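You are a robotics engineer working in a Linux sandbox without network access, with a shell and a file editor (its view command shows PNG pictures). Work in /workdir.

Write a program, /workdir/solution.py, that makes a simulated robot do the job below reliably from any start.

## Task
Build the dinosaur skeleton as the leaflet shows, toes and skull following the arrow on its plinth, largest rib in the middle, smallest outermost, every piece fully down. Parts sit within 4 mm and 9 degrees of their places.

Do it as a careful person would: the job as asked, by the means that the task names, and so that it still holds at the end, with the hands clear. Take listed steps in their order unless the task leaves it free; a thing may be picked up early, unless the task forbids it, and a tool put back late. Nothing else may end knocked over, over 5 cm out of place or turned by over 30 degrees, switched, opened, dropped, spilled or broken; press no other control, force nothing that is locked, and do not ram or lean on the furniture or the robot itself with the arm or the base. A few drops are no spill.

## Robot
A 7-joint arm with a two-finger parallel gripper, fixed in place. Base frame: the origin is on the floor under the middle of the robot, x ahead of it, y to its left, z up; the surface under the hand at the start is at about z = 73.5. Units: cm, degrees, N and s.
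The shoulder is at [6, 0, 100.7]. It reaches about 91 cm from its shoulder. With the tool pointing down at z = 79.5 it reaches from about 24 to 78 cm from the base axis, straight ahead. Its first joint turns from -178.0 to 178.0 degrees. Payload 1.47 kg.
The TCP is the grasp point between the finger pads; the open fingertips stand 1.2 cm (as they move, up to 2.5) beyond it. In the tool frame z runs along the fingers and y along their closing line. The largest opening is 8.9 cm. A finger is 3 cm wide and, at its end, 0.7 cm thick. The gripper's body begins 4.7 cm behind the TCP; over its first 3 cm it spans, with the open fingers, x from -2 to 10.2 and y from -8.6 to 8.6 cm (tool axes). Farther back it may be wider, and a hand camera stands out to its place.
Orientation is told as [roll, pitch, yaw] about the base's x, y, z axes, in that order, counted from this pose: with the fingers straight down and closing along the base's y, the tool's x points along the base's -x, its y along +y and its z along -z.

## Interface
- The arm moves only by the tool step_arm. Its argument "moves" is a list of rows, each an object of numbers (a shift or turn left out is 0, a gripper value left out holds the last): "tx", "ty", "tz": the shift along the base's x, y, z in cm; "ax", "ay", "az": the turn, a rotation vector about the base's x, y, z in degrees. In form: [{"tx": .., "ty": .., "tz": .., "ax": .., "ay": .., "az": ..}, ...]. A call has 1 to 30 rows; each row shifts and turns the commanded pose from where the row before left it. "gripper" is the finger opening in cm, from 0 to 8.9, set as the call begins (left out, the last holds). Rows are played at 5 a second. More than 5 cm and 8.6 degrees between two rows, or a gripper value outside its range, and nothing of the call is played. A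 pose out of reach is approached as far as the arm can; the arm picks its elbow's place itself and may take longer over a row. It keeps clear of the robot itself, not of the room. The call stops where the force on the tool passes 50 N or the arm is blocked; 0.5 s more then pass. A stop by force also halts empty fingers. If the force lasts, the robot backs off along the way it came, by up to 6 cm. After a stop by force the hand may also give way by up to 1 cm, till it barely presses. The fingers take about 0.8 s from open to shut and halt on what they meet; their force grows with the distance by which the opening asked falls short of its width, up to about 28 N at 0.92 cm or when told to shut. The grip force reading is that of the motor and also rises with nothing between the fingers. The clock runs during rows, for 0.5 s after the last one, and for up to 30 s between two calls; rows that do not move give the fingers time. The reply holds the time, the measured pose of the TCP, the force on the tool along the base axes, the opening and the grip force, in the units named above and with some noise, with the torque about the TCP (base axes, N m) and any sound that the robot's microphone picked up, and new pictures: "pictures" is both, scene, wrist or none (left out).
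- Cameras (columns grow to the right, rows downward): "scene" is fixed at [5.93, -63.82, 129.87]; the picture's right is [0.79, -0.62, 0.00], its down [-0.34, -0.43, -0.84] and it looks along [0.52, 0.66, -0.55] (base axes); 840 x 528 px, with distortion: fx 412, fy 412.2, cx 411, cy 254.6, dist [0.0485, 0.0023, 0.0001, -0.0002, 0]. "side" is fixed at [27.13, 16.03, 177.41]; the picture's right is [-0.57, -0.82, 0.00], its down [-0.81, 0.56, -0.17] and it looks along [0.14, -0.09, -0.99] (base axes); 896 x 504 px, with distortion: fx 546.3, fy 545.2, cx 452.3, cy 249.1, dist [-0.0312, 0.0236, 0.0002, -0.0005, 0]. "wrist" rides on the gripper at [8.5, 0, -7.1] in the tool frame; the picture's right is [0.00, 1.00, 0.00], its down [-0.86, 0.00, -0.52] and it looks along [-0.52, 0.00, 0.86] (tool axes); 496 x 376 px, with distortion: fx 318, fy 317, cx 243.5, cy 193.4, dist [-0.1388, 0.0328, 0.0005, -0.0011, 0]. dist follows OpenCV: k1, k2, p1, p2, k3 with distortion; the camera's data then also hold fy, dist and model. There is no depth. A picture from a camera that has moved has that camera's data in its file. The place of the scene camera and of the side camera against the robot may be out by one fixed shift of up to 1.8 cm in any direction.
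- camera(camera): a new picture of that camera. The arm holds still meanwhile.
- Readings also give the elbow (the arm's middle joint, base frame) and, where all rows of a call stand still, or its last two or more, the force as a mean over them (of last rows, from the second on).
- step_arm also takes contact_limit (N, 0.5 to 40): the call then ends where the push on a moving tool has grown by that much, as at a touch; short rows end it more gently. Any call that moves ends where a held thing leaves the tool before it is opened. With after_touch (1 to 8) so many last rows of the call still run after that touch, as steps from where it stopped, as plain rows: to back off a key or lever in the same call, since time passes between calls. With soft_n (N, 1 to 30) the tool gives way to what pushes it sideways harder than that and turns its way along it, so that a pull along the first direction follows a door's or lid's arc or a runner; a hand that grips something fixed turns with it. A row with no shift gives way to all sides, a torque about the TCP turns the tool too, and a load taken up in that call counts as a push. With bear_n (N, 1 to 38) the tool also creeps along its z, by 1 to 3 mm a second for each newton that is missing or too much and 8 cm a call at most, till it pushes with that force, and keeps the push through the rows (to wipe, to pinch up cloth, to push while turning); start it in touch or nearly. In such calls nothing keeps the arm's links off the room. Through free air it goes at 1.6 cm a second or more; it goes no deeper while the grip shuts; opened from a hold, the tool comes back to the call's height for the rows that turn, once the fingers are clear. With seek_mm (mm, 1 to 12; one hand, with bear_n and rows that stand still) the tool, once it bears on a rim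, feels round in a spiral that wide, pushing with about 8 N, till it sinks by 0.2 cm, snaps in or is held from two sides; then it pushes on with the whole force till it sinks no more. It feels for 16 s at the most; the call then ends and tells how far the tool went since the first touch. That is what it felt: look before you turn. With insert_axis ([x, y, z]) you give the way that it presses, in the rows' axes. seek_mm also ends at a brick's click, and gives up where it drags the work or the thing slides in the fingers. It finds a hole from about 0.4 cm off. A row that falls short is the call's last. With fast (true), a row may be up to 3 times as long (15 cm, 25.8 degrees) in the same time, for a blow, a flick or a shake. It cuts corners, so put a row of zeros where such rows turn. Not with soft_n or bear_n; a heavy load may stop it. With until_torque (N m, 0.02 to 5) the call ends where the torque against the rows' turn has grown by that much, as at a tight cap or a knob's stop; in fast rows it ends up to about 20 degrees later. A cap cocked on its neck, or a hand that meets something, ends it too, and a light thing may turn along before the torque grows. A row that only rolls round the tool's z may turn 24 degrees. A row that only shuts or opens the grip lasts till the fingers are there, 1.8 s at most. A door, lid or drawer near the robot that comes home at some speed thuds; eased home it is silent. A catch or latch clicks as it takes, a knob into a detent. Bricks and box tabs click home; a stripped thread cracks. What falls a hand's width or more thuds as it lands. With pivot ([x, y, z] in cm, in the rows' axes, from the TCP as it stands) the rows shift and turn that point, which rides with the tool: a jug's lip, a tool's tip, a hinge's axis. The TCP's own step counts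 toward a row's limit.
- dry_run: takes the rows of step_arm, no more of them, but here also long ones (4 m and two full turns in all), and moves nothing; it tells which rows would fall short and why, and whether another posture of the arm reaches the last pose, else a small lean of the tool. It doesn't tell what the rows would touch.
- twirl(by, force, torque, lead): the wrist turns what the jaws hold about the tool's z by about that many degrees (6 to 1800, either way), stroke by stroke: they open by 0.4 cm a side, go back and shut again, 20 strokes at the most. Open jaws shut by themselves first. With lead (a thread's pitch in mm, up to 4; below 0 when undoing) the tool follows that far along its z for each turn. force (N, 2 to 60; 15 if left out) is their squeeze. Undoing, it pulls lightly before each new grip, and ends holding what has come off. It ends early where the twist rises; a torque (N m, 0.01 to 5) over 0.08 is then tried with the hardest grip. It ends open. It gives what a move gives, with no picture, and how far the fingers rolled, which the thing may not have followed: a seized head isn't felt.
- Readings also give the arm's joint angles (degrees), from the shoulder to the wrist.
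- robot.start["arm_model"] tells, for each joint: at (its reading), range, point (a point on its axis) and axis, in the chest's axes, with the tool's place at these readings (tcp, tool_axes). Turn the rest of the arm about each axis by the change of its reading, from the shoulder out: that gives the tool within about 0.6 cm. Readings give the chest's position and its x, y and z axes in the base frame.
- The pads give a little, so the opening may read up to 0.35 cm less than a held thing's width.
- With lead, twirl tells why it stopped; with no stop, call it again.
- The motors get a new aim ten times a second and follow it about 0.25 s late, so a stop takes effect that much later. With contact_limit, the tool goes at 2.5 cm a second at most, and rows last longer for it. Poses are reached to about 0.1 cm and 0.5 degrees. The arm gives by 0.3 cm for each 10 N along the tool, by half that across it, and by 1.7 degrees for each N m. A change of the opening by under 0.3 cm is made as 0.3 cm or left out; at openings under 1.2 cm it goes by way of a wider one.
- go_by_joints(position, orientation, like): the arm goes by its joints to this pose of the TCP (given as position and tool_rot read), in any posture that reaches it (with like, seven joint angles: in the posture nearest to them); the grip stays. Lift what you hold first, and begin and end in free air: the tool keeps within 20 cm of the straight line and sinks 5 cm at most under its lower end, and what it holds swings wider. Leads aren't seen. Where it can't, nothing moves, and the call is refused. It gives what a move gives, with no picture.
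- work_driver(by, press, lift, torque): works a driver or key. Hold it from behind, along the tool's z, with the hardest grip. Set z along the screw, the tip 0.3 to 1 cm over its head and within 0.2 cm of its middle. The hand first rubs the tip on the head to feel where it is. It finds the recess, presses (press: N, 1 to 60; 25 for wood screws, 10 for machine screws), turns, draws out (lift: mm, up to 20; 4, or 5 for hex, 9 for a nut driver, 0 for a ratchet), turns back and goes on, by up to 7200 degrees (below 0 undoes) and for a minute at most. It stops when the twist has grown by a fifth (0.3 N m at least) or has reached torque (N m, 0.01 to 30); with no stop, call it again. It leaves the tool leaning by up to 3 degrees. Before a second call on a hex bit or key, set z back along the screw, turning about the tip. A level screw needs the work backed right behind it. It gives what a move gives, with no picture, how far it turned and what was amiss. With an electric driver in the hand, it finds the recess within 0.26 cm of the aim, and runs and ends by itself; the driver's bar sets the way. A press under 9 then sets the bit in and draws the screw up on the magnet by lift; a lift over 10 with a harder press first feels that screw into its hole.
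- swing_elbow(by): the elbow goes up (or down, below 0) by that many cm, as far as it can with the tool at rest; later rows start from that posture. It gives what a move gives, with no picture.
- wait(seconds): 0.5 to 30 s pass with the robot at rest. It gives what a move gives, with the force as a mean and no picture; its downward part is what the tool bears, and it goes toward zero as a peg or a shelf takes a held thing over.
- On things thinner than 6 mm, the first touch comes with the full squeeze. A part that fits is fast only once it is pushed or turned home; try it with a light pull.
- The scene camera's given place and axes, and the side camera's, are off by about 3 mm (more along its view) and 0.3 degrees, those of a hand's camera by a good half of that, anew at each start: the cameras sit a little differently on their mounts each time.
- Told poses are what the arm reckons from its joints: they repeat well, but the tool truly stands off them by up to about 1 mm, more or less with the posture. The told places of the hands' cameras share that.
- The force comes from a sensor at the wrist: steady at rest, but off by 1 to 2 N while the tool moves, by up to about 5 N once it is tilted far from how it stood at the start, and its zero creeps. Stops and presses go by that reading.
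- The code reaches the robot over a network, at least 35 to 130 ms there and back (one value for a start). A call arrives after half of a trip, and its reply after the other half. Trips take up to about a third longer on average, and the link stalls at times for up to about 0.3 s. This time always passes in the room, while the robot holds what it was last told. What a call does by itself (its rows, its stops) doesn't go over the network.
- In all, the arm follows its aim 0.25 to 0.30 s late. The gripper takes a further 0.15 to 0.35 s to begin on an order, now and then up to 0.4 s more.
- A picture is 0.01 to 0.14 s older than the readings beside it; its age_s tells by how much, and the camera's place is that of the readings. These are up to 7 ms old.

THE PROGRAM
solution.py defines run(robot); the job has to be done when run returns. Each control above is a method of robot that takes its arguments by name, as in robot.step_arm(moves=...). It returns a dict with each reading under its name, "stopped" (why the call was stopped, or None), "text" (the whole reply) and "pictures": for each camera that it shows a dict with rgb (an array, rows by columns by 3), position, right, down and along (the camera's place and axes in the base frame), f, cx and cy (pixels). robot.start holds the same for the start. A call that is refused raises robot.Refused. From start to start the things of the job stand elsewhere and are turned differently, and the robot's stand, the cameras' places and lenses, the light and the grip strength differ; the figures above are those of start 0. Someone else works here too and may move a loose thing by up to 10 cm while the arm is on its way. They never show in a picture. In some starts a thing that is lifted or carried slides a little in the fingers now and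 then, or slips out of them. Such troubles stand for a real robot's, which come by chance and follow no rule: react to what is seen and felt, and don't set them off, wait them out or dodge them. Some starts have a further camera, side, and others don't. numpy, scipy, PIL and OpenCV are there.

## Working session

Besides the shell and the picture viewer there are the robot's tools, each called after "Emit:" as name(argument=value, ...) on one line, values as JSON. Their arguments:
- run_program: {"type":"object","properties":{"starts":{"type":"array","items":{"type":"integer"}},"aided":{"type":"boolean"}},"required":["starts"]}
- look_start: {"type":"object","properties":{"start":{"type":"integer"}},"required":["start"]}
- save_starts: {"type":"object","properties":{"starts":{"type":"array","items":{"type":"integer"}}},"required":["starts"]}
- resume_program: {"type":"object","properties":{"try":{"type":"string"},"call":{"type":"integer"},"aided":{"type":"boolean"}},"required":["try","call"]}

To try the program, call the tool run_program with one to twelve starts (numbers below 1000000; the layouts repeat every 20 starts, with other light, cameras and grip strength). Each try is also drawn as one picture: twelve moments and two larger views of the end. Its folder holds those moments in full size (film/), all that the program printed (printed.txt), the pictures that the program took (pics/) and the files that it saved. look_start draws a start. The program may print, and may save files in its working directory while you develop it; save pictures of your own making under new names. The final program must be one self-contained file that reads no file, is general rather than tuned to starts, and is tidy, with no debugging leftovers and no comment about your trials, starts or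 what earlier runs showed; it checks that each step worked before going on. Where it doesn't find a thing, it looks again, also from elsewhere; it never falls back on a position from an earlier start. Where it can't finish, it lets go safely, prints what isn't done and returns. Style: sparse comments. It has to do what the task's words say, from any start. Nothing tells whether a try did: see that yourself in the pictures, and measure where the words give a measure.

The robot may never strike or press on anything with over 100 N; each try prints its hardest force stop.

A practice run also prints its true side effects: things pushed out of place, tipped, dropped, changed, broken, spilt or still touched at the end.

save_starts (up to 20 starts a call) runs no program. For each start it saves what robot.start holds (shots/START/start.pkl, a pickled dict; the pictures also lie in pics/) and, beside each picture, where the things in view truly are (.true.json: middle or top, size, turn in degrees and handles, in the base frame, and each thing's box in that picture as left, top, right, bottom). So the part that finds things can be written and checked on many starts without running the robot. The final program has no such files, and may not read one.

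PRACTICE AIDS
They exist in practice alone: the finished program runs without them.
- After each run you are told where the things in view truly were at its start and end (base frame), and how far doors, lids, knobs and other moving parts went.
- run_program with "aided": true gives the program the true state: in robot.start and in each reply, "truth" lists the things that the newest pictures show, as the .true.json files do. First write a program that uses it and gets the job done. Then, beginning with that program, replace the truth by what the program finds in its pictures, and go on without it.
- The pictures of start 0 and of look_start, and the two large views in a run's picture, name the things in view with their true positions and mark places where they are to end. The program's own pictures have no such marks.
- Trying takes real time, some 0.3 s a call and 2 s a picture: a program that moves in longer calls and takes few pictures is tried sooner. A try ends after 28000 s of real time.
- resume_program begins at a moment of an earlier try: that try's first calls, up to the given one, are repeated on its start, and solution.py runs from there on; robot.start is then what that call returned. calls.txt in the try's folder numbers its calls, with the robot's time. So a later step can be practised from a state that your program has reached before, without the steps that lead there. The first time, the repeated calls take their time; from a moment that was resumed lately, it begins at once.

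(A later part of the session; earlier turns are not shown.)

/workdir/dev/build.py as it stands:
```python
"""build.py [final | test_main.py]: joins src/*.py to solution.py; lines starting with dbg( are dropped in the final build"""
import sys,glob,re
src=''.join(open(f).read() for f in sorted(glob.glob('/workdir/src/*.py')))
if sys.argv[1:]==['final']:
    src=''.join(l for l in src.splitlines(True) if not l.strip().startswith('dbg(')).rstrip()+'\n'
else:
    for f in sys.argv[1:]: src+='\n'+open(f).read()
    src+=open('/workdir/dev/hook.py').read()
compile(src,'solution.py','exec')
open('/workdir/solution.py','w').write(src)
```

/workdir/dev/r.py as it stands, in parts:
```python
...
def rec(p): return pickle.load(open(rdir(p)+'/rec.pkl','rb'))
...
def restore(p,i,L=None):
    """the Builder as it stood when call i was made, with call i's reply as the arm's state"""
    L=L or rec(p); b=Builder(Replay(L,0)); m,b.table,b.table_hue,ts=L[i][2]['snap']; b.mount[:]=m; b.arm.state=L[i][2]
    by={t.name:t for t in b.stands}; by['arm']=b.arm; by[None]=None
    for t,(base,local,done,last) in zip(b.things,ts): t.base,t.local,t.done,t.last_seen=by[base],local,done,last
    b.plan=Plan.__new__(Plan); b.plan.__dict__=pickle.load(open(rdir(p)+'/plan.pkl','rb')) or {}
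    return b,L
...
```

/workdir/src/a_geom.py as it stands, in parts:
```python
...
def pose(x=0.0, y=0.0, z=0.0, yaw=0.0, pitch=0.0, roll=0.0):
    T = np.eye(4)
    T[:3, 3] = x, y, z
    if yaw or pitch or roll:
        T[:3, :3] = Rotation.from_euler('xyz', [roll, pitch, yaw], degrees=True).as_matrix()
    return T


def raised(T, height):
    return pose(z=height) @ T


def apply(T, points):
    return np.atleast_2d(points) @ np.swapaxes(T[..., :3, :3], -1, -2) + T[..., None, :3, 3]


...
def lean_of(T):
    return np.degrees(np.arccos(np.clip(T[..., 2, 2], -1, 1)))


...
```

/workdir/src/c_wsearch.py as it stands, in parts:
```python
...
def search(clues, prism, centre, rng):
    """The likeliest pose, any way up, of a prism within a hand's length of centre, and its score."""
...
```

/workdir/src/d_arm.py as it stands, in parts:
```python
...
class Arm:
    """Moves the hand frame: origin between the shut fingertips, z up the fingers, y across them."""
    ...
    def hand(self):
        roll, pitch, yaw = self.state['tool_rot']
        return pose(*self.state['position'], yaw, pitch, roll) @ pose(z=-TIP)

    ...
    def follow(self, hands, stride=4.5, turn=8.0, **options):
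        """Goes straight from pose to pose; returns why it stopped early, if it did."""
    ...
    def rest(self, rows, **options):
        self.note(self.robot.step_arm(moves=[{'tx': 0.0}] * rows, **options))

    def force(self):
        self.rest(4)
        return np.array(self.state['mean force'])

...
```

Emit:
run_program(starts=[216,303,308,309,310,311,312,313,314,315,318,319], aided=true)

```text
start 216: the program ran to its end; ended at 798 s after 406 calls; force stops 0; side effects: none; picture: runs/023_start216/film.png
truly, at the start (base frame, cm): dinosaur plinth middle [45.5, 4.9, 74.5], turned -93.0 degrees; thin leg middle [29.5, 27.8, 78.8], turned -92.0 degrees; thin leg middle [36.5, 27.6, 78.8], turned -92.0 degrees; thick leg middle [43.5, 27.2, 78.8], turned -92.0 degrees; thick leg middle [50.5, 26.9, 78.8], turned -92.0 degrees; cross bar middle [49.1, -22.8, 75.6], turned -86.0 degrees; cross bar middle [49.6, -29.7, 75.6], turned -86.0 degrees; backbone middle [40.1, 35.7, 81.2], turned 178.0 degrees; small rib middle [29.3, -24.2, 77.6], turned -86.0 degrees; medium rib middle [30.4, -38.2, 78.1], turned -86.0 degrees; large rib middle [39.8, -30.5, 78.7], turned -86.0 degrees; medium rib middle [39.3, -23.5, 78.1], turned -86.0 degrees; small rib middle [29.8, -31.2, 77.6], turned -86.0 degrees; tail bone middle [37.8, -37.6, 76.1], turned -86.0 degrees; tail bone middle [44.3, -37.1, 76.1], turned -86.0 degrees; skull middle [51.3, -36.0, 77.0], turned -86.0 degrees
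truly, at the end (base frame, cm): dinosaur plinth middle [45.5, 4.9, 74.5], turned -93.0 degrees; thin leg middle [42.5, 12.2, 78.8], turned -93.0 degrees; thin leg middle [49.3, 11.9, 78.8], turned -93.0 degrees; thick leg middle [41.8, -1.9, 78.8], turned -93.0 degrees; thick leg middle [48.6, -2.3, 78.8], turned -93.0 degrees; cross bar middle [45.8, 11.9, 82.6], turned -93.0 degrees; cross bar middle [45.2, -2.1, 82.6], turned -93.0 degrees; backbone middle [45.4, 3.4, 86.4], turned -93.0 degrees; small rib middle [45.7, 9.5, 84.2], turned -92.0 degrees; medium rib middle [45.4, 2.6, 83.6], turned -93.0 degrees; large rib middle [45.5, 4.9, 83.1], turned -93.0 degrees; medium rib middle [45.6, 7.2, 83.6], turned -92.0 degrees; small rib middle [45.3, 0.3, 84.2], turned -93.0 degrees; tail bone middle [44.9, -7.9, 83.0], turned -93.0 degrees; tail bone middle [45.0, -5.1, 84.2], turned -93.0 degrees; skull middle [46.2, 19.5, 92.7], turned -93.0 degrees
The skeleton is complete.

start 303: the program ran to its end; ended at 847 s after 418 calls; force stops 0; side effects: none; picture: runs/023_start303/film.png
truly, at the start (base frame, cm): dinosaur plinth middle [45.5, 7.1, 74.5], turned -37.0 degrees; thin leg middle [32.9, 30.9, 78.8], turned -98.0 degrees; thin leg middle [39.9, 30.0, 78.8], turned -98.0 degrees; thick leg middle [46.8, 28.9, 78.8], turned -98.0 degrees; thick leg middle [53.7, 27.9, 78.8], turned -98.0 degrees; cross bar middle [53.5, -20.1, 75.6], turned -92.0 degrees; cross bar middle [53.2, -27.1, 75.6], turned -92.0 degrees; backbone middle [44.3, 37.7, 81.2], turned 172.0 degrees; small rib middle [33.7, -19.4, 77.6], turned -92.0 degrees; medium rib middle [33.2, -33.4, 78.1], turned -92.0 degrees; large rib middle [43.4,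 -26.8, 78.7], turned -92.0 degrees; medium rib middle [43.7, -19.8, 78.1], turned -92.0 degrees; small rib middle [33.4, -26.4, 77.6], turned -92.0 degrees; tail bone middle [40.7, -33.6, 76.1], turned -92.0 degrees; tail bone middle [47.2, -33.9, 76.1], turned -92.0 degrees; skull middle [54.2, -33.5, 77.0], turned -92.0 degrees
truly, at the end (base frame, cm): dinosaur plinth middle [45.5, 7.1, 74.5], turned -37.0 degrees; thin leg middle [37.7, 8.7, 78.8], turned -37.0 degrees; thin leg middle [41.8, 14.1, 78.8], turned -37.0 degrees; thick leg middle [49.0, 0.3, 78.8], turned -37.0 degrees; thick leg middle [53.1, 5.7, 78.8], turned -37.0 degrees; cross bar middle [39.9, 11.3, 82.6], turned -37.0 degrees; cross bar middle [51.1, 3.0, 82.6], turned -37.0 degrees; backbone middle [46.7, 6.2, 86.4], turned -37.0 degrees; small rib middle [41.8, 9.8, 84.2], turned -37.0 degrees; medium rib middle [47.4, 5.7, 83.6], turned -36.0 degrees; large rib middle [45.5, 7.1, 83.1], turned -36.0 degrees; medium rib middle [43.6, 8.5, 83.6], turned -36.0 degrees; small rib middle [49.2, 4.4, 84.2], turned -37.0 degrees; tail bone middle [55.8, -0.5, 83.0], turned -37.0 degrees; tail bone middle [53.5, 1.2, 84.2], turned -37.0 degrees; skull middle [33.7, 15.8, 92.7], turned -37.0 degrees
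The skeleton is complete.

start 308: the program ran to its end; ended at 985 s after 464 calls; force stops 0; side effects: none; picture: runs/023_start308/film.png
truly, at the start (base frame, cm): dinosaur plinth middle [32.4, 35.8, 74.5], turned -10.0 degrees; thin leg middle [8.3, 48.5, 78.8], turned -44.0 degrees; thin leg middle [13.1, 53.5, 78.8], turned -44.0 degrees; thick leg middle [18.1, 58.5, 78.8], turned -44.0 degrees; thick leg middle [22.9, 63.5, 78.8], turned -44.0 degrees; cross bar middle [55.8, 26.7, 75.6], turned -50.0 degrees; cross bar middle [60.3, 21.3, 75.6], turned -50.0 degrees; backbone middle [9.4, 61.6, 81.2], turned -134.0 degrees; small rib middle [40.6, 14.1, 77.6], turned -50.0 degrees; medium rib middle [49.5, 3.3, 78.1], turned -50.0 degrees; large rib middle [52.8, 15.0, 78.7], turned -50.0 degrees; medium rib middle [48.3, 20.4, 78.1], turned -50.0 degrees; small rib middle [45.1, 8.7, 77.6], turned -50.0 degrees; tail bone middle [55.3, 8.1, 76.1], turned -50.0 degrees; tail bone middle [60.3, 12.2, 76.1], turned -50.0 degrees; skull middle [65.3, 17.2, 77.0], turned -50.0 degrees
truly, at the end (base frame, cm): dinosaur plinth middle [32.4, 35.8, 74.5], turned -11.0 degrees; thin leg middle [24.7, 33.8, 78.8], turned -11.0 degrees; thin leg middle [26.0, 40.5, 78.8], turned -10.0 degrees; thick leg middle [38.6, 31.2, 78.8], turned -11.0 degrees; thick leg middle [39.8, 37.9, 78.8], turned -11.0 degrees; cross bar middle [25.5, 37.1, 82.6], turned -11.0 degrees; cross bar middle [39.2, 34.5, 82.6], turned -11.0 degrees; backbone middle [33.8, 35.6, 86.4], turned -11.0 degrees; small rib middle [27.9, 36.7, 84.2], turned -11.0 degrees; medium rib middle [34.6, 35.4, 83.6], turned -11.0 degrees; large rib middle [32.4,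 35.8, 83.1], turned -11.0 degrees; medium rib middle [30.1, 36.3, 83.6], turned -11.0 degrees; small rib middle [36.9, 35.0, 84.2], turned -11.0 degrees; tail bone middle [44.9, 33.5, 83.0], turned 171.0 degrees; tail bone middle [42.2, 34.0, 84.2], turned -10.0 degrees; skull middle [18.0, 38.5, 92.7], turned -11.0 degrees
Trouble with the tail bone: it slipped out of the fingers.
The skeleton is complete.

start 309: the program ran to its end; ended at 1037 s after 497 calls; force stops 0; side effects: none; picture: runs/023_start309/film.png
truly, at the start (base frame, cm): dinosaur plinth middle [37.5, 4.3, 74.5], turned -122.0 degrees; thin leg middle [32.9, 24.0, 78.8], turned -84.0 degrees; thin leg middle [39.9, 24.8, 78.8], turned -84.0 degrees; thick leg middle [46.8, 25.5, 78.8], turned -84.0 degrees; thick leg middle [53.8, 26.2, 78.8], turned -84.0 degrees; cross bar middle [52.9, -25.0, 75.6], turned -92.0 degrees; cross bar middle [52.6, -32.0, 75.6], turned -92.0 degrees; backbone middle [42.2, 33.4, 81.2], turned -174.0 degrees; small rib middle [33.1, -24.2, 77.6], turned -92.0 degrees; medium rib middle [32.5, -38.2, 78.1], turned -92.0 degrees; large rib middle [42.8, -31.6, 78.7], turned -92.0 degrees; medium rib middle [43.1, -24.6, 78.1], turned -92.0 degrees; small rib middle [32.8, -31.2, 77.6], turned -92.0 degrees; tail bone middle [40.0, -38.5, 76.1], turned -92.0 degrees; tail bone middle [46.5, -38.7, 76.1], turned -92.0 degrees; skull middle [53.5, -38.4, 77.0], turned -92.0 degrees
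truly, at the end (base frame, cm): dinosaur plinth middle [37.5, 4.3, 74.5], turned -122.0 degrees; thin leg middle [38.4, 12.2, 78.8], turned -122.0 degrees; thin leg middle [44.2, 8.7, 78.8], turned -122.0 degrees; thick leg middle [31.0, 0.2, 78.8], turned -122.0 degrees; thick leg middle [36.8, -3.4, 78.8], turned -122.0 degrees; cross bar middle [41.2, 10.2, 82.6], turned -122.0 degrees; cross bar middle [33.9, -1.7, 82.6], turned -122.0 degrees; backbone middle [36.7, 3.0, 86.4], turned -122.0 degrees; small rib middle [40.0, 8.1, 84.2], turned -122.0 degrees; medium rib middle [36.3, 2.3, 83.6], turned -122.0 degrees; large rib middle [37.5, 4.2, 83.1], turned -122.0 degrees; medium rib middle [38.7, 6.2, 83.6], turned -122.0 degrees; small rib middle [35.1, 0.4, 84.2], turned -122.0 degrees; tail bone middle [30.8, -6.6, 83.0], turned -122.0 degrees; tail bone middle [32.2, -4.3, 84.2], turned -122.0 degrees; skull middle [45.2, 16.7, 92.7], turned -122.0 degrees
The skeleton is complete.

start 310: the program ran to its end; ended at 922 s after 461 calls; force stops 0; side effects: none; picture: runs/023_start310/film.png
truly, at the start (base frame, cm): dinosaur plinth middle [39.4, 38.0, 74.5], turned 95.0 degrees; thin leg middle [17.8, 44.9, 78.8], turned -41.0 degrees; thin leg middle [22.4, 50.1, 78.8], turned -41.0 degrees; thick leg middle [27.1, 55.3, 78.8], turned -41.0 degrees; thick leg middle [31.8, 60.5, 78.8], turned -41.0 degrees; cross bar middle [63.8, 25.2, 75.6], turned -44.0 degrees; cross bar middle [68.9, 20.3, 75.6], turned -44.0 degrees; backbone middle [18.3, 58.1, 81.2], turned -131.0 degrees; small rib middle [50.1, 10.9, 77.6], turned -44.0 degrees; medium rib middle [60.2, 1.2, 78.1], turned -44.0 degrees; large rib middle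 [62.1, 13.3, 78.7], turned -44.0 degrees; medium rib middle [57.1, 18.1, 78.1], turned -44.0 degrees; small rib middle [55.2, 6.0, 77.6], turned -44.0 degrees; tail bone middle [65.4, 6.6, 76.1], turned -44.0 degrees; tail bone middle [69.9, 11.3, 76.1], turned -44.0 degrees; skull middle [74.3, 16.8, 77.0], turned -44.0 degrees
truly, at the end (base frame, cm): dinosaur plinth middle [39.4, 38.0, 74.5], turned 95.0 degrees; thin leg middle [43.4, 31.2, 78.8], turned 95.0 degrees; thin leg middle [36.6, 30.6, 78.8], turned 95.0 degrees; thick leg middle [42.2, 45.3, 78.8], turned 95.0 degrees; thick leg middle [35.4, 44.7, 78.8], turned 95.0 degrees; cross bar middle [40.0, 31.0, 82.6], turned -85.0 degrees; cross bar middle [38.8, 45.0, 82.6], turned -85.0 degrees; backbone middle [39.3, 39.5, 86.4], turned 95.0 degrees; small rib middle [39.9, 33.5, 84.2], turned -85.0 degrees; medium rib middle [39.3, 40.3, 83.6], turned -85.0 degrees; large rib middle [39.5, 38.1, 83.1], turned -85.0 degrees; medium rib middle [39.6, 35.8, 83.6], turned -85.0 degrees; small rib middle [39.1, 42.6, 84.2], turned -85.0 degrees; tail bone middle [38.3, 50.8, 83.0], turned -85.0 degrees; tail bone middle [38.6, 48.0, 84.2], turned -84.0 degrees; skull middle [40.7, 23.4, 92.7], turned 95.0 degrees
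The skeleton is complete.

start 311: the program ran to its end; ended at 1025 s after 496 calls; force stops 0; side effects: none; picture: runs/023_start311/film.png
truly, at the start (base frame, cm): dinosaur plinth middle [32.4, -7.4, 74.5], turned 136.0 degrees; thin leg middle [30.4, 15.1, 78.8], turned -91.0 degrees; thin leg middle [37.4, 15.0, 78.8], turned -91.0 degrees; thick leg middle [44.4, 14.8, 78.8], turned -91.0 degrees; thick leg middle [51.4, 14.7, 78.8], turned -91.0 degrees; cross bar middle [49.8, -34.0, 75.6], turned -90.0 degrees; cross bar middle [49.8, -41.0, 75.6], turned -90.0 degrees; backbone middle [40.8, 23.3, 81.2], turned 179.0 degrees; small rib middle [30.0, -34.0, 77.6], turned -90.0 degrees; medium rib middle [30.0, -48.0, 78.1], turned -90.0 degrees; large rib middle [40.0, -41.0, 78.7], turned -90.0 degrees; medium rib middle [40.0, -34.0, 78.1], turned -90.0 degrees; small rib middle [30.0, -41.0, 77.6], turned -90.0 degrees; tail bone middle [37.5, -48.0, 76.1], turned -90.0 degrees; tail bone middle [44.0, -48.0, 76.1], turned -90.0 degrees; skull middle [51.0, -47.4, 77.0], turned -90.0 degrees
truly, at the end (base frame, cm): dinosaur plinth middle [32.4, -7.4, 74.5], turned 136.0 degrees; thin leg middle [39.9, -10.0, 78.8], turned 136.0 degrees; thin leg middle [35.2, -14.9, 78.8], turned 136.0 degrees; thick leg middle [29.8, -0.1, 78.8], turned 136.0 degrees; thick leg middle [25.0, -5.0, 78.8], turned 136.0 degrees; cross bar middle [37.4, -12.3, 82.6], turned -44.0 degrees; cross bar middle [27.4, -2.5, 82.6], turned -44.0 degrees; backbone middle [31.3, -6.3, 86.4], turned 136.0 degrees; small rib middle [35.7, -10.6, 84.2], turned -44.0 degrees; medium rib middle [30.7, -5.8, 83.6], turned -44.0 degrees; large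 rib middle [32.4, -7.4, 83.1], turned -44.0 degrees; medium rib middle [34.0, -9.0, 83.6], turned -44.0 degrees; small rib middle [29.1, -4.2, 84.2], turned -44.0 degrees; tail bone middle [23.2, 1.5, 83.0], turned -44.0 degrees; tail bone middle [25.2, -0.4, 84.2], turned -44.0 degrees; skull middle [42.9, -17.6, 92.7], turned 136.0 degrees
Trouble with the thick leg: it slipped out of the fingers.
The skeleton is complete.

start 312: the program ran to its end; ended at 1018 s after 509 calls; force stops 0; side effects: none; picture: runs/023_start312/film.png
truly, at the start (base frame, cm): dinosaur plinth middle [30.0, 34.9, 74.5], turned -127.0 degrees; thin leg middle [5.8, 46.8, 78.8], turned -42.0 degrees; thin leg middle [10.4, 52.1, 78.8], turned -42.0 degrees; thick leg middle [15.2, 57.2, 78.8], turned -42.0 degrees; thick leg middle [19.9, 62.4, 78.8], turned -42.0 degrees; cross bar middle [53.7, 28.1, 75.6], turned -42.0 degrees; cross bar middle [58.9, 23.4, 75.6], turned -42.0 degrees; backbone middle [6.5, 60.1, 81.2], turned -132.0 degrees; small rib middle [40.5, 13.4, 77.6], turned -42.0 degrees; medium rib middle [50.9, 4.0, 78.1], turned -42.0 degrees; large rib middle [52.4, 16.1, 78.7], turned -42.0 degrees; medium rib middle [47.2, 20.8, 78.1], turned -42.0 degrees; small rib middle [45.7, 8.7, 77.6], turned -42.0 degrees; tail bone middle [55.9, 9.6, 76.1], turned -42.0 degrees; tail bone middle [60.3, 14.4, 76.1], turned -42.0 degrees; skull middle [64.5, 20.0, 77.0], turned -42.0 degrees
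truly, at the end (base frame, cm): dinosaur plinth middle [30.0, 34.9, 74.5], turned -127.0 degrees; thin leg middle [31.6, 42.7, 78.8], turned -127.0 degrees; thin leg middle [37.0, 38.6, 78.8], turned -127.0 degrees; thick leg middle [23.1, 31.3, 78.8], turned -127.0 degrees; thick leg middle [28.6, 27.2, 78.8], turned -127.0 degrees; cross bar middle [34.2, 40.5, 82.6], turned 53.0 degrees; cross bar middle [25.9, 29.2, 82.6], turned 53.0 degrees; backbone middle [29.2, 33.7, 86.4], turned -126.0 degrees; small rib middle [32.8, 38.5, 84.2], turned 54.0 degrees; medium rib middle [28.7, 33.0, 83.6], turned 54.0 degrees; large rib middle [30.0, 34.8, 83.1], turned 54.0 degrees; medium rib middle [31.4, 36.7, 83.6], turned 54.0 degrees; small rib middle [27.3, 31.1, 84.2], turned 53.0 degrees; tail bone middle [22.4, 24.6, 83.0], turned 54.0 degrees; tail bone middle [24.1, 26.8, 84.2], turned 53.0 degrees; skull middle [38.7, 46.6, 92.7], turned -127.0 degrees
The skeleton is complete.

start 313: the program ran to its end; ended at 819 s after 406 calls; force stops 0; side effects: none; picture: runs/023_start313/film.png
truly, at the start (base frame, cm): dinosaur plinth middle [35.4, 37.8, 74.5], turned -113.0 degrees; thin leg middle [7.0, 46.7, 78.8], turned -37.0 degrees; thin leg middle [11.3, 52.3, 78.8], turned -37.0 degrees; thick leg middle [15.6, 57.8, 78.8], turned -37.0 degrees; thick leg middle [19.9, 63.3, 78.8], turned -37.0 degrees; cross bar middle [56.1, 28.5, 75.6], turned -46.0 degrees; cross bar middle [60.9, 23.4, 75.6], turned -46.0 degrees; backbone middle [6.6, 59.9, 81.2], turned -127.0 degrees; small rib middle [41.7, 14.8, 77.6], turned -46.0 degrees; medium rib middle [51.3, 4.7, 78.1], turned -46.0 degrees; large rib middle [53.8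, 16.6, 78.7], turned -46.0 degrees; medium rib middle [49.0, 21.7, 78.1], turned -46.0 degrees; small rib middle [46.5, 9.7, 77.6], turned -46.0 degrees; tail bone middle [56.8, 9.8, 76.1], turned -46.0 degrees; tail bone middle [61.5, 14.3, 76.1], turned -46.0 degrees; skull middle [66.1, 19.6, 77.0], turned -46.0 degrees
truly, at the end (base frame, cm): dinosaur plinth middle [35.4, 37.8, 74.5], turned -113.0 degrees; thin leg middle [35.1, 45.8, 78.8], turned -113.0 degrees; thin leg middle [41.4, 43.1, 78.8], turned -113.0 degrees; thick leg middle [29.6, 32.8, 78.8], turned -113.0 degrees; thick leg middle [35.8, 30.1, 78.8], turned -113.0 degrees; cross bar middle [38.2, 44.3, 82.6], turned -113.0 degrees; cross bar middle [32.7, 31.4, 82.6], turned -113.0 degrees; backbone middle [34.9, 36.5, 86.4], turned -113.0 degrees; small rib middle [37.3, 42.1, 84.2], turned -111.0 degrees; medium rib middle [34.5, 35.7, 83.6], turned 67.0 degrees; large rib middle [35.5, 37.9, 83.1], turned -112.0 degrees; medium rib middle [36.3, 40.0, 83.6], turned -113.0 degrees; small rib middle [33.6, 33.6, 84.2], turned 66.0 degrees; tail bone middle [30.4, 26.1, 83.0], turned -113.0 degrees; tail bone middle [31.5, 28.7, 84.2], turned -113.0 degrees; skull middle [41.2, 51.3, 92.7], turned -113.0 degrees
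The skeleton is complete.

start 314: the program ran to its end; ended at 1881 s after 814 calls; force stops 0; side effects: none; picture: runs/023_start314/film.png
truly, at the start (base frame, cm): dinosaur plinth middle [41.3, -9.2, 74.5], turned -7.0 degrees; thin leg middle [27.1, 21.4, 78.8], turned -90.0 degrees; thin leg middle [34.1, 21.4, 78.8], turned -90.0 degrees; thick leg middle [41.1, 21.3, 78.8], turned -90.0 degrees; thick leg middle [48.1, 21.3, 78.8], turned -90.0 degrees; cross bar middle [48.1, -29.6, 75.6], turned -92.0 degrees; cross bar middle [47.9, -36.6, 75.6], turned -92.0 degrees; backbone middle [37.4, 29.7, 81.2], turned -180.0 degrees; small rib middle [28.3, -29.0, 77.6], turned -92.0 degrees; medium rib middle [27.9, -43.0, 78.1], turned -92.0 degrees; large rib middle [38.1, -36.3, 78.7], turned -92.0 degrees; medium rib middle [38.3, -29.3, 78.1], turned -92.0 degrees; small rib middle [28.1, -36.0, 77.6], turned -92.0 degrees; tail bone middle [35.4, -43.2, 76.1], turned -92.0 degrees; tail bone middle [41.9, -43.4, 76.1], turned -92.0 degrees; skull middle [48.9, -43.0, 77.0], turned -92.0 degrees
truly, at the end (base frame, cm): dinosaur plinth middle [41.3, -9.2, 74.5], turned -7.0 degrees; thin leg middle [33.7, -11.7, 78.8], turned -6.0 degrees; thin leg middle [34.5, -5.0, 78.8], turned -7.0 degrees; thick leg middle [47.8, -13.4, 78.8], turned -7.0 degrees; thick leg middle [48.6, -6.6, 78.8], turned -7.0 degrees; cross bar middle [34.3, -8.4, 82.6], turned -6.0 degrees; cross bar middle [48.2, -10.0, 82.6], turned -7.0 degrees; backbone middle [42.7, -9.3, 86.4], turned -6.0 degrees; small rib middle [36.7, -8.6, 84.2], turned -6.0 degrees; medium rib middle [43.5, -9.5, 83.6], turned -7.0 degrees; large rib middle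 [41.3, -9.2, 83.1], turned -6.0 degrees; medium rib middle [39.0, -8.9, 83.6], turned -6.0 degrees; small rib middle [45.8, -9.7, 84.2], turned -6.0 degrees; tail bone middle [54.0, -10.6, 83.0], turned -7.0 degrees; tail bone middle [51.2, -10.3, 84.2], turned -6.0 degrees; skull middle [26.7, -7.5, 92.7], turned -6.0 degrees
Trouble with the thin leg: it slipped out of the fingers.
Trouble with the tail bone: it slipped out of the fingers.
The skeleton is complete.

start 315: the program ran to its end; ended at 808 s after 397 calls; force stops 0; side effects: none; picture: runs/023_start315/film.png
truly, at the start (base frame, cm): dinosaur plinth middle [27.0, 37.9, 74.5], turned 51.0 degrees; thin leg middle [4.7, 49.2, 78.8], turned -49.0 degrees; thin leg middle [10.0, 53.8, 78.8], turned -49.0 degrees; thick leg middle [15.4, 58.3, 78.8], turned -49.0 degrees; thick leg middle [20.7, 62.9, 78.8], turned -49.0 degrees; cross bar middle [56.5, 28.3, 75.6], turned -51.0 degrees; cross bar middle [60.9, 22.8, 75.6], turned -51.0 degrees; backbone middle [7.0, 62.2, 81.2], turned -139.0 degrees; small rib middle [41.0, 16.0, 77.6], turned -51.0 degrees; medium rib middle [49.8, 5.0, 78.1], turned -51.0 degrees; large rib middle [53.2, 16.7, 78.7], turned -51.0 degrees; medium rib middle [48.8, 22.2, 78.1], turned -51.0 degrees; small rib middle [45.4, 10.5, 77.6], turned -51.0 degrees; tail bone middle [55.6, 9.7, 76.1], turned -51.0 degrees; tail bone middle [60.7, 13.8, 76.1], turned -51.0 degrees; skull middle [65.8, 18.6, 77.0], turned -51.0 degrees
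truly, at the end (base frame, cm): dinosaur plinth middle [27.0, 37.9, 74.5], turned 52.0 degrees; thin leg middle [25.2, 30.1, 78.8], turned 51.0 degrees; thin leg middle [19.9, 34.4, 78.8], turned 52.0 degrees; thick leg middle [34.0, 41.2, 78.8], turned 51.0 degrees; thick leg middle [28.7, 45.4, 78.8], turned 52.0 degrees; cross bar middle [22.6, 32.4, 82.6], turned 51.0 degrees; cross bar middle [31.3, 43.4, 82.6], turned 52.0 degrees; backbone middle [27.9, 39.0, 86.4], turned 52.0 degrees; small rib middle [24.1, 34.3, 84.2], turned 52.0 degrees; medium rib middle [28.4, 39.7, 83.6], turned 51.0 degrees; large rib middle [27.0, 37.9, 83.1], turned 52.0 degrees; medium rib middle [25.6, 36.1, 83.6], turned 52.0 degrees; small rib middle [29.8, 41.5, 84.2], turned 52.0 degrees; tail bone middle [34.9, 47.9, 83.0], turned 52.0 degrees; tail bone middle [33.1, 45.7, 84.2], turned 51.0 degrees; skull middle [17.9, 26.4, 92.8], turned 51.0 degrees
The skeleton is complete.

start 318: the program ran to its end; ended at 1341 s after 612 calls; force stops 0; side effects: none; picture: runs/023_start318/film.png
truly, at the start (base frame, cm): dinosaur plinth middle [41.6, 46.9, 74.5], turned 171.0 degrees; thin leg middle [16.2, 51.6, 78.8], turned -43.0 degrees; thin leg middle [21.0, 56.7, 78.8], turned -43.0 degrees; thick leg middle [25.9, 61.7, 78.8], turned -43.0 degrees; thick leg middle [30.7, 66.8, 78.8], turned -43.0 degrees; cross bar middle [65.4, 31.1, 75.6], turned -43.0 degrees; cross bar middle [70.5, 26.3, 75.6], turned -43.0 degrees; backbone middle [17.2, 64.8, 81.2], turned -133.0 degrees; small rib middle [51.9, 16.6, 77.6], turned -43.0 degrees; medium rib middle [62.1, 7.1, 78.1], turned -43.0 degrees; large rib middle [63.8, 19.2, 78.7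], turned -43.0 degrees; medium rib middle [58.7, 23.9, 78.1], turned -43.0 degrees; small rib middle [57.0, 11.9, 77.6], turned -43.0 degrees; tail bone middle [67.2, 12.6, 76.1], turned -43.0 degrees; tail bone middle [71.7, 17.3, 76.1], turned -43.0 degrees; skull middle [76.0, 22.8, 77.0], turned -43.0 degrees
truly, at the end (base frame, cm): dinosaur plinth middle [41.6, 46.9, 74.5], turned 171.0 degrees; thin leg middle [49.3, 49.2, 78.8], turned 171.0 degrees; thin leg middle [48.2, 42.5, 78.8], turned 171.0 degrees; thick leg middle [35.3, 51.4, 78.8], turned 171.0 degrees; thick leg middle [34.2, 44.7, 78.8], turned 171.0 degrees; cross bar middle [48.5, 45.9, 82.6], turned -9.0 degrees; cross bar middle [34.7, 48.1, 82.6], turned -9.0 degrees; backbone middle [40.1, 47.2, 86.4], turned 171.0 degrees; small rib middle [46.2, 46.3, 84.2], turned -9.0 degrees; medium rib middle [39.3, 47.3, 83.6], turned -9.0 degrees; large rib middle [41.6, 47.0, 83.1], turned -9.0 degrees; medium rib middle [43.9, 46.6, 83.6], turned -9.0 degrees; small rib middle [37.1, 47.7, 84.2], turned -9.0 degrees; tail bone middle [29.0, 49.0, 83.0], turned -9.0 degrees; tail bone middle [31.7, 48.5, 84.2], turned -10.0 degrees; skull middle [56.1, 44.7, 92.7], turned 171.0 degrees
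Trouble with the thick leg: it slipped out of the fingers.
The skeleton is complete.

start 319: the program ran to its end; ended at 827 s after 415 calls; force stops 0; side effects: none; picture: runs/023_start319/film.png
truly, at the start (base frame, cm): dinosaur plinth middle [45.1, -0.4, 74.5], turned -8.0 degrees; thin leg middle [31.5, 21.2, 78.8], turned -91.0 degrees; thin leg middle [38.4, 21.0, 78.8], turned -91.0 degrees; thick leg middle [45.4, 20.7, 78.8], turned -91.0 degrees; thick leg middle [52.4, 20.6, 78.8], turned -91.0 degrees; cross bar middle [54.8, -29.4, 75.6], turned -89.0 degrees; cross bar middle [54.9, -36.4, 75.6], turned -89.0 degrees; backbone middle [41.9, 29.3, 81.2], turned 179.0 degrees; small rib middle [35.0, -29.7, 77.6], turned -89.0 degrees; medium rib middle [35.2, -43.7, 78.1], turned -89.0 degrees; large rib middle [45.1, -36.5, 78.7], turned -89.0 degrees; medium rib middle [45.0, -29.5, 78.1], turned -89.0 degrees; small rib middle [35.1, -36.7, 77.6], turned -89.0 degrees; tail bone middle [42.7, -43.5, 76.1], turned -89.0 degrees; tail bone middle [49.2, -43.4, 76.1], turned -89.0 degrees; skull middle [56.2, -42.7, 77.0], turned -89.0 degrees
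truly, at the end (base frame, cm): dinosaur plinth middle [45.1, -0.4, 74.5], turned -8.0 degrees; thin leg middle [37.6, -2.8, 78.8], turned -8.0 degrees; thin leg middle [38.5, 4.0, 78.8], turned -8.0 degrees; thick leg middle [51.6, -4.6, 78.8], turned -8.0 degrees; thick leg middle [52.5, 2.1, 78.8], turned -8.0 degrees; cross bar middle [38.2, 0.6, 82.6], turned -8.0 degrees; cross bar middle [52.1, -1.3, 82.6], turned -8.0 degrees; backbone middle [46.6, -0.6, 86.4], turned -8.0 degrees; small rib middle [40.6, 0.2, 84.2], turned -8.0 degrees; medium rib middle [47.4, -0.7, 83.6], turned -8.0 degrees; large rib middle [45.1, -0.4, 83.1], turned -7.0 degrees; medium rib middle [42.8, -0.1, 83.6], turned -7.0 degrees; small rib middle [49.7, -1.0, 84.2], turned -8.0 degrees; tail bone middle [57.8, -2.1, 83.0], turned -8.0 degrees; tail bone middle [55.0, -1.7, 84.2], turned -8.0 degrees; skull middle [30.6, 1.6, 92.7], turned -8.0 degrees
The skeleton is complete.
```

```bash
cd /workdir; python3 dev/s.py 023 | cut -c1-500
```

```text
## 023_start216 
247 medium rib: inhand258 -2.27;
## 023_start303 
30 thin leg: dn46(-0.01 -0.08 0.96); dn53(-0.11 -0.04 0.97);
112 thick leg: dn127(-0.09 -0.04 0.83); dn131(-0.2 -0.07 0.88);
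## 023_start308 
163 backbone: insp186 0.97 (-0.03 -0.04 -0.5) backbone False;
304 tail bone: T314:slip; L329 0.52 (42.7 26.5 73.7 r87); L337 0.73 (42.7 26.6 73.7 r90); ch 6.5 w3.8 l58; park2; g3.69; put down [-0.31 0.06 0. -0.12 -0.2 0.05]; L360 0.87 (29.1 48.7 74.7 r0); L370 0.94 (29.1 48.8 74.7 r2); ch 2.2 w0.5 l45;
391 tail bone: dn407(0.03 -0.02 0.39 F -0.4 0 1.2);
## 023_start309  calibrate 7 0.89 [-0.06 -0.09 -0.11 -0.34 0.14 -0.21] [37.63 4.32 73.37 58.85 0. 0. ];
169 backbone: dn184(0.01 -0.14 0.5); insp192 0.94 (0.13 -0.07 0.54) backbone False; insp200 0.96 (0.18 -0.05 0.54) backbone False; 218 pressed backbone 0.94; 221 pressed backbone 0.08; insp232 0.96 (0.18 -0.07 0.5) backbone False; L242 0.60 (37.8 4.4 85.7 r-1); L252 0.61 (37.9 4.4 85.8 r0);
394 tail bone: dn410(0.02 0.02 0.56 F 0.1 0.1 0.7);
446 skull: dn465(0.06 -0.02 0.57 F 0.1 0.7 1.6);
## 023_start310  calibrate 7 0.84 [-0.09 0.05 -0.12 -0.4 0.58 0.12] [ 39.46 38.08 73.39 -84.2 0. 0. ]; spot plinth [0.6 0.98] [ 39.55 38.19 73.; spot leg rack [0.6 0.92 0.08] [21.95 55.; spot rib rack [0.6 0.96 0.07] [62.35 13.; calibrate 7 0.85 [ 0.03 0.01 -0.17 -0.2 0.21 -0.06] [ 39.45 38.11 73.43 -84.55 0. 0. ];
58 thin leg: dn75(0.01 0.02 0.86); dn80(-0.02 0.03 0.87);
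119 thick leg: dn133(-0.01 0.03 0.92); dn138(-0.1 0.04 0.99);
249 large rib: insp272 0.83 (-0.04 0.1 0.32) rib False;
## 023_start311 
106 thick leg: T114:slip; L125 0.71 (51 14.6 74.2 r0); L133 0.71 (51 14.6 74.2 r0);
388 skull: dn409(0.05 -0.03 0.51 F 1 -0.8 2.1); dn418(0.06 0.04 0.55 F 0.9 -0.8 2); dn427(0.11 0.06 0.51 F 0.5 -0.7 1.8); park2; L448 0.90 (33.5 -61.3 73.5 r0); L456 0.95 (33.6 -61.3 73.4 r0);
## 023_start312 
30 thin leg: dn47(0.03 0.05 0.79);
61 thin leg: dn74(0.02 0.01 0.75);
88 thick leg: dn105(0.1 0.03 0.74);
116 thick leg: dn133(0.05 -0.04 0.71);
331 tail bone: dn347(-0.03 -0.01 0.59 F -0.1 -0.1 1.5); dn355(-0.02 -0.01 0.58 F -0.3 -0.1 0.7);
364 tail bone: dn381(0.09 -0.02 0.68 F -0.2 -0.1 1); dn389(-0.04 -0.04 0.68 F -0.1 -0.1 1.7); dn401(0.06 -0.04 0.66 F 0 0 1.7); park7; put down [-0.12 -0.03 -0.89 -0.2 0.2 0. ]; L420 0.80 (31.2 55 73.4 r0); L430 0.87 (31.2 55 73.4 r0); dn442(0 -0.01 0.6 F 0 0.2 1.3); dn452(0 0.04 0.53 F -0.1 -0.2 0.9);
## 023_start313 
82 thick leg: dn97(0.06 -0.03 0.77);
## 023_start314 
56 thin leg: T67:slip; L80 0.86 (34.2 13.4 73.5 r0); L88 0.88 (34.2 13.4 73.5 r0);
340 tail bone: T350:slip; L365 -0.02 (37.6 -54.9 87.5 r-89); L374 0.50 (35.3 -43.8 74.8 r-15); L382 0.48 (35.5 -43.3 74.6 r-8); L391 -0.13 (20.2 -55.6 90.5 r79); L404 0.01 (52.3 -59.6 87.1 r-79); L415 0.04 (10.5 -25.9 93.9 r-2); L428 -0.03 (45 -46.6 89.3 r75); L439 0.05 (48.2 -69.4 85.3 r73); L450 -0.17 (35.3 -86.1 84.2 r-77); L465 -0.15 (40.4 -85.2 80.3 r-90); L476 -0.10 (47.2 -16.8 92.8 r-117); 478 REFUSED go_by_joints it found no way there; nothing moved; L488 0.41 (18.5 0.9 73.6 r-48); L500 
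679 tail bone: L692 0.02 (25.1 -46.8 89.2 r-15); L701 0.41 (35.1 -43.1 74.7 r-2); L711 0.53 (35.6 -43.3 74.3 r-4); L722 -0.07 (42.5 -66.6 87.9 r76); L735 -0.02 (50.1 -55.4 88.9 r-104); L748 -0.08 (8.6 -53.4 93.3 r75); L761 0.54 (35 -43.7 74.6 r-19); L771 0.57 (35.5 -43 74.3 r0);
## 023_start315 
## 023_start318 
109 thick leg: T120:slip; L135 0.60 (34.2 44.7 74.2 r0); L145 0.62 (34.1 44.7 74.2 r0);
324 tail bone: inhand335 -1.62;
377 skull: dn398(0.12 -0.08 0.6 F 0.9 -0.3 2.4); dn406(0.05 -0.04 0.48 F 0.1 0 0.9); insp413 0.01 (0 -0.02 0.16) skull False; insp419 0.07 (0.04 -0.06 -0.15) skull False; 434 pressed skull 0.15; insp441 0.02 (0.01 -0.02 0.21) skull False; L451 0.45 (47.9 46.5 86.1 r-4); L461 0.52 (46.4 45.7 88.2 r-107); L470 0.50 (48.6 47 87.9 r-135); L480 0.54 (48.9 45.9 88.1 r152); L491 0.49 (46.3 45.8 88.3 r-107); L501 0.63 (48.7 46.1 87.6 r177); ch 6.5 w1.5 l27; park5; g1.53; L525 0.89 (73 -0.2 74.5 r0); L53
## 023_start319 
249 medium rib: inhand261 -1.8;
```

```bash
cd /workdir && cat > dev/t_probe.py <<'E'

def run(robot):
    arm = Arm.__new__(Arm); arm.robot, arm.state, arm.holding = robot, robot.start, False
    def show(tag):
        f = arm.force(); arm.rest(1, pictures='both')
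        h = arm.hand[:3, 3]
        ts = [t for t in arm.state['truth'] if t['name'] == 'backbone' or (t['name'] in ('skull', 'tail bone') and norm(np.array(t['centre']) - h) < 2.6)]
        print(tag, np.round(f, 1), np.round(h, 2), [(t['name'][:4], t['centre'], t['yaw'], t['tilt'], t['foot_top_z']) for t in ts])
    show('at')
    arm.follow([raised(arm.hand, 0.3)], stride=0.2); show('up')
    arm.follow([raised(arm.hand, 2)], stride=0.5); show('out')
E
python3 dev/build.py dev/t_probe.py
```

```text
(no output)
```

Emit:
resume_program(try="023_start311", call=409, aided=true)

```text
start 311: the program ran to its end; ended at 843 s after 8 calls; force stops 0; side effects: dino skull is still touched; picture: runs/024_start311/film.png
truly, at the start (base frame, cm): dinosaur plinth middle [32.4, -7.4, 74.5], turned 136.0 degrees; thin leg middle [30.4, 15.1, 78.8], turned -91.0 degrees; thin leg middle [37.4, 15.0, 78.8], turned -91.0 degrees; thick leg middle [44.4, 14.8, 78.8], turned -91.0 degrees; thick leg middle [51.4, 14.7, 78.8], turned -91.0 degrees; cross bar middle [49.8, -34.0, 75.6], turned -90.0 degrees; cross bar middle [49.8, -41.0, 75.6], turned -90.0 degrees; backbone middle [40.8, 23.3, 81.2], turned 179.0 degrees; small rib middle [30.0, -34.0, 77.6], turned -90.0 degrees; medium rib middle [30.0, -48.0, 78.1], turned -90.0 degrees; large rib middle [40.0, -41.0, 78.7], turned -90.0 degrees; medium rib middle [40.0, -34.0, 78.1], turned -90.0 degrees; small rib middle [30.0, -41.0, 77.6], turned -90.0 degrees; tail bone middle [37.5, -48.0, 76.1], turned -90.0 degrees; tail bone middle [44.0, -48.0, 76.1], turned -90.0 degrees; skull middle [51.0, -47.4, 77.0], turned -90.0 degrees
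truly, at the end (base frame, cm): dinosaur plinth middle [32.4, -7.4, 74.5], turned 136.0 degrees; thin leg middle [39.8, -9.9, 78.8], turned 136.0 degrees; thin leg middle [35.1, -14.8, 78.8], turned 136.0 degrees; thick leg middle [29.9, -0.2, 78.8], turned 136.0 degrees; thick leg middle [25.1, -5.1, 78.8], turned 136.0 degrees; cross bar middle [37.2, -12.1, 82.6], turned -44.0 degrees; cross bar middle [27.5, -2.6, 82.6], turned -44.0 degrees; backbone middle [31.3, -6.3, 87.0], turned 136.0 degrees; small rib middle [35.6, -10.5, 84.4], turned -45.0 degrees; medium rib middle [30.6, -5.6, 84.3], turned -44.0 degrees; large rib middle [32.2, -7.2, 83.6], turned -44.0 degrees; medium rib middle [33.9, -8.9, 84.0], turned -45.0 degrees; small rib middle [29.0, -4.0, 85.1], turned -44.0 degrees; tail bone middle [23.1, 1.7, 84.5], turned -44.0 degrees; tail bone middle [25.2, -0.3, 85.4], turned -44.0 degrees; skull middle [42.6, -17.4, 95.1], turned 136.0 degrees
at [ 0.4 -0.8  1.4] [ 42.25 -17.14  91.02] [('back', [30.9, -5.9, 87.8], 135.0, 9, [79.0, 96.6]), ('skul', [42.6, -17.4, 92.9], 136.0, 1, [91.5, 94.2])]
up [ 0.1 -0.6  0.7] [ 42.27 -17.15  91.27] [('back', [31.1, -6.0, 87.5], 135.0, 7, [79.2, 95.9]), ('skul', [42.6, -17.4, 93.1], 136.0, 1, [91.8, 94.4])]
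out [-0.2 -0.2 -0.6] [ 42.23 -17.11  93.25] [('back', [31.3, -6.3, 87.0], 136.0, 4, [79.6, 94.5]), ('skul', [42.6, -17.4, 95.1], 136.0, 1, [93.8, 96.4])]
```

Emit:
resume_program(try="023_start312", call=389, aided=true)

```text
start 312: the program ran to its end; ended at 770 s after 8 calls; force stops 0; side effects: dino tail is still touched; picture: runs/025_start312/film.png
truly, at the start (base frame, cm): dinosaur plinth middle [30.0, 34.9, 74.5], turned -127.0 degrees; thin leg middle [5.8, 46.8, 78.8], turned -42.0 degrees; thin leg middle [10.4, 52.1, 78.8], turned -42.0 degrees; thick leg middle [15.2, 57.2, 78.8], turned -42.0 degrees; thick leg middle [19.9, 62.4, 78.8], turned -42.0 degrees; cross bar middle [53.7, 28.1, 75.6], turned -42.0 degrees; cross bar middle [58.9, 23.4, 75.6], turned -42.0 degrees; backbone middle [6.5, 60.1, 81.2], turned -132.0 degrees; small rib middle [40.5, 13.4, 77.6], turned -42.0 degrees; medium rib middle [50.9, 4.0, 78.1], turned -42.0 degrees; large rib middle [52.4, 16.1, 78.7], turned -42.0 degrees; medium rib middle [47.2, 20.8, 78.1], turned -42.0 degrees; small rib middle [45.7, 8.7, 77.6], turned -42.0 degrees; tail bone middle [55.9, 9.6, 76.1], turned -42.0 degrees; tail bone middle [60.3, 14.4, 76.1], turned -42.0 degrees; skull middle [64.5, 20.0, 77.0], turned -42.0 degrees
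truly, at the end (base frame, cm): dinosaur plinth middle [30.0, 34.9, 74.5], turned -127.0 degrees; thin leg middle [31.6, 42.7, 78.8], turned -127.0 degrees; thin leg middle [37.0, 38.6, 78.8], turned -127.0 degrees; thick leg middle [23.2, 31.3, 78.8], turned -127.0 degrees; thick leg middle [28.6, 27.3, 78.8], turned -127.0 degrees; cross bar middle [34.2, 40.5, 82.6], turned 53.0 degrees; cross bar middle [25.9, 29.2, 82.6], turned 53.0 degrees; backbone middle [29.2, 33.6, 86.4], turned -126.0 degrees; small rib middle [32.8, 38.5, 84.2], turned 54.0 degrees; medium rib middle [28.7, 33.0, 83.6], turned 54.0 degrees; large rib middle [30.0, 34.8, 83.1], turned 54.0 degrees; medium rib middle [31.4, 36.7, 83.6], turned 54.0 degrees; small rib middle [27.3, 31.1, 84.2], turned 54.0 degrees; tail bone middle [22.4, 24.5, 83.0], turned 54.0 degrees; tail bone middle [24.2, 26.8, 87.0], turned 53.0 degrees; skull middle [64.6, 19.9, 77.0], turned -42.0 degrees
at [0.5 0.1 1.4] [24.28 26.83 84.16] [('back', [29.2, 33.6, 86.4], -126.0, 1, [79.9, 92.9]), ('tail', [24.2, 26.8, 84.8], 53.0, 0, [83.0, 86.6])]
up [ 0.8  0.  -0.6] [24.22 26.8  84.4 ] [('back', [29.2, 33.6, 86.4], -126.0, 0, [80.1, 92.7]), ('tail', [24.2, 26.8, 85.0], 53.0, 0, [83.2, 86.8])]
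out [ 0.8  0.1 -0.6] [24.26 26.84 86.38] [('back', [29.2, 33.6, 86.4], -126.0, 0, [80.1, 92.7]), ('tail', [24.2, 26.8, 87.0], 53.0, 0, [85.2, 88.8])]
```

```bash
cd /workdir && for s in 311 318 309; do sed -n '/===== skull/,/=====/p' runs/023_start$s/log.txt | grep -E "choose|gripped|track pl|support|down" | head -5 | tr -s ' ' | cut -c1-130; done; cat > /tmp/q.py <<'E'
exec(open('/workdir/dev/r.py').read())
np.set_printoptions(precision=2,suppress=True,linewidth=220)
import re
for d in sorted(glob.glob('/workdir/runs/023*')+glob.glob('/workdir/runs/022*')+glob.glob('/workdir/runs/021*')):
    t=open(d+'/log.txt').read()
    if '===== skull' not in t: continue
    t=t.split('===== skull')[1].split('=====')[0]
    if 'INJ' in t: continue
    i=int(re.search(r'\[(\d+) \d+\]\s+support',t)[1]); j=int(re.search(r'\[(\d+) \d+\]\s+down',t)[1]); run=d.split('/')[-1]; L=rec(run); b,_=restore(run,i+1,L); b.arm.state=L[i][2]; p=b.pieces[-1]
    tr={x['name']:x for x in L[i][2]['truth']}; R=b.plinth.pose[:3,:3]
    g=re.search(r'grip \[(.*?)\].*lean (\S+)',t); F=re.search(r'down.*\[(.*?)\]',t)[1].split()[-1]
    print(run[-3:],'grip',g[1].split()[3:5],g[2],'skull err',(tr['skull']['centre']-apply(p.pose,[1.1,0,1.3])[0])@R if 'skull' in tr else None,'tilt',tr.get('skull',{}).get('tilt'),round(lean_of(p.pose)),'bb err',(tr['backbone']['centre']-apply(b.pieces[6].aim,[-1.5,0,1.1])[0])@R,'F',F)
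E
python3 /tmp/q.py
```

```text
[388 793] choose 12 0.29 after 0.0 grip [ 0.6 0. -0.5 180. 0. 0. ] 1.5 0.0 lean 4.0
[396 812] gripped 1.48 [ 0.05 -0.01 -0.03 -0.13 -0. -0.01] [0. 0. 1.]
[399 820] track plinth 0.9 [-0.1 -0.04 -0.01 -0.14]
[399 820] support 0.45 [0. 0. 0.]
[409 834] down 0.45 [ 0.05 -0.03 0.51 -0.03 -0.1 -0. ] False [ 1.01 -0.79 2.15]
[377 777] choose 12 0.2 after 0.0 grip [ 0.6 0. -0.5 180. 0. 0. ] 1.5 0.0 lean 6.05
[385 797] gripped 1.5 [-0.02 -0.04 -0.04 0.42 0.26 0.3 ] [0. 0. 1.]
[388 806] track plinth 0.97 [ 0.06 0.1 -0.01 0.2 ]
[388 806] support 0.88 [ 0.06 0.03 -0. ]
[398 820] down 0.45 [ 0.12 -0.08 0.6 -0.02 0.21 -0.3 ] False [ 0.87 -0.31 2.44]
[446 933] choose 12 0.19 after 0.0 grip [ 0.6 0. -0.5 180. 0. 0. ] 1.5 0.0 lean 4.0
[455 952] gripped 1.47 [ 0.02 0.02 0.06 -0.03 0.2 -0.1 ] [0. 0. 1.]
[458 960] track plinth 0.88 [-0.05 -0.11 -0. 0.04]
[458 960] support 0.38 [0. 0. 0.]
[465 971] down 0.45 [ 0.06 -0.02 0.57 -0.06 -0.3 -0.1 ] False [0.08 0.68 1.56]
215 grip ['0.', '0.'] 4.0 skull err [ 0.02 -0.01 -0.28] tilt 1 0 bb err [-0.04  0.03  0.03] F -0.05
203 grip ['0.', '0.'] 4.0 skull err [ 0.1  -0.01 -0.09] tilt 1 0 bb err [0.06 0.03 0.1 ] F -0.11
211 grip ['180.', '0.'] 4.0 skull err [-0.07 -0.08  0.1 ] tilt 1 0 bb err [ 0.02 -0.03  0.08] F 0.01
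214 grip ['0.', '-12.'] 8.0 skull err [ 0.03  0.02 -0.52] tilt 1 1 bb err [0.03 0.01 0.04] F 1.27
216 grip ['0.', '0.'] 4.0 skull err [-0.09  0.02 -0.04] tilt 1 0 bb err [-0.01 -0.    0.03] F 0.13
303 grip ['0.', '0.'] 4.0 skull err [-0.08  0.01  0.1 ] tilt 0 0 bb err [ 0.09 -0.04 -0.01] F -0.03
308 grip ['0.', '0.'] 4.0 skull err [ 0.08 -0.01 -0.15] tilt 0 0 bb err [0.07 0.   0.03] F -0.32
309 grip ['180.', '0.'] 4.0 skull err [-0.11  0.02  0.03] tilt 0 0 bb err [0.12 0.15 0.11] F 1.56
310 grip ['0.', '0.'] 4.0 skull err [ 0.    0.01 -0.11] tilt 0 0 bb err [0.03 0.06 0.03] F -0.15
311 grip ['180.', '0.'] 4.0 skull err [-0.08  0.01 -0.16] tilt 1 0 bb err [0.23 0.07 0.05] F 2.15
312 grip ['180.', '0.'] 4.0 skull err [-0.1   0.07  0.15] tilt 1 0 bb err [-0.18  0.01  0.1 ] F 0.04
313 grip ['180.', '0.'] 4.0 skull err [-0.02  0.06  0.11] tilt 1 0 bb err [ 0.04 -0.05  0.04] F -0.14
314 grip ['0.', '0.'] 4.0 skull err [-0.09  0.04  0.12] tilt 1 0 bb err [-0.02  0.16 -0.02] F 0.22
315 grip ['0.', '0.'] 4.0 skull err [ 0.02 -0.03 -0.13] tilt 1 0 bb err [-0.02 -0.05  0.03] F -0.01
318 grip ['180.', '0.'] 6.05 skull err [ 0.03 -0.09  0.2 ] tilt 1 0 bb err [ 0.04 -0.02  0.11] F 2.44
319 grip ['0.', '0.'] 4.0 skull err [ 0.1  -0.01 -0.15] tilt 1 0 bb err [ 0.04 -0.01  0.03] F -0.12
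```

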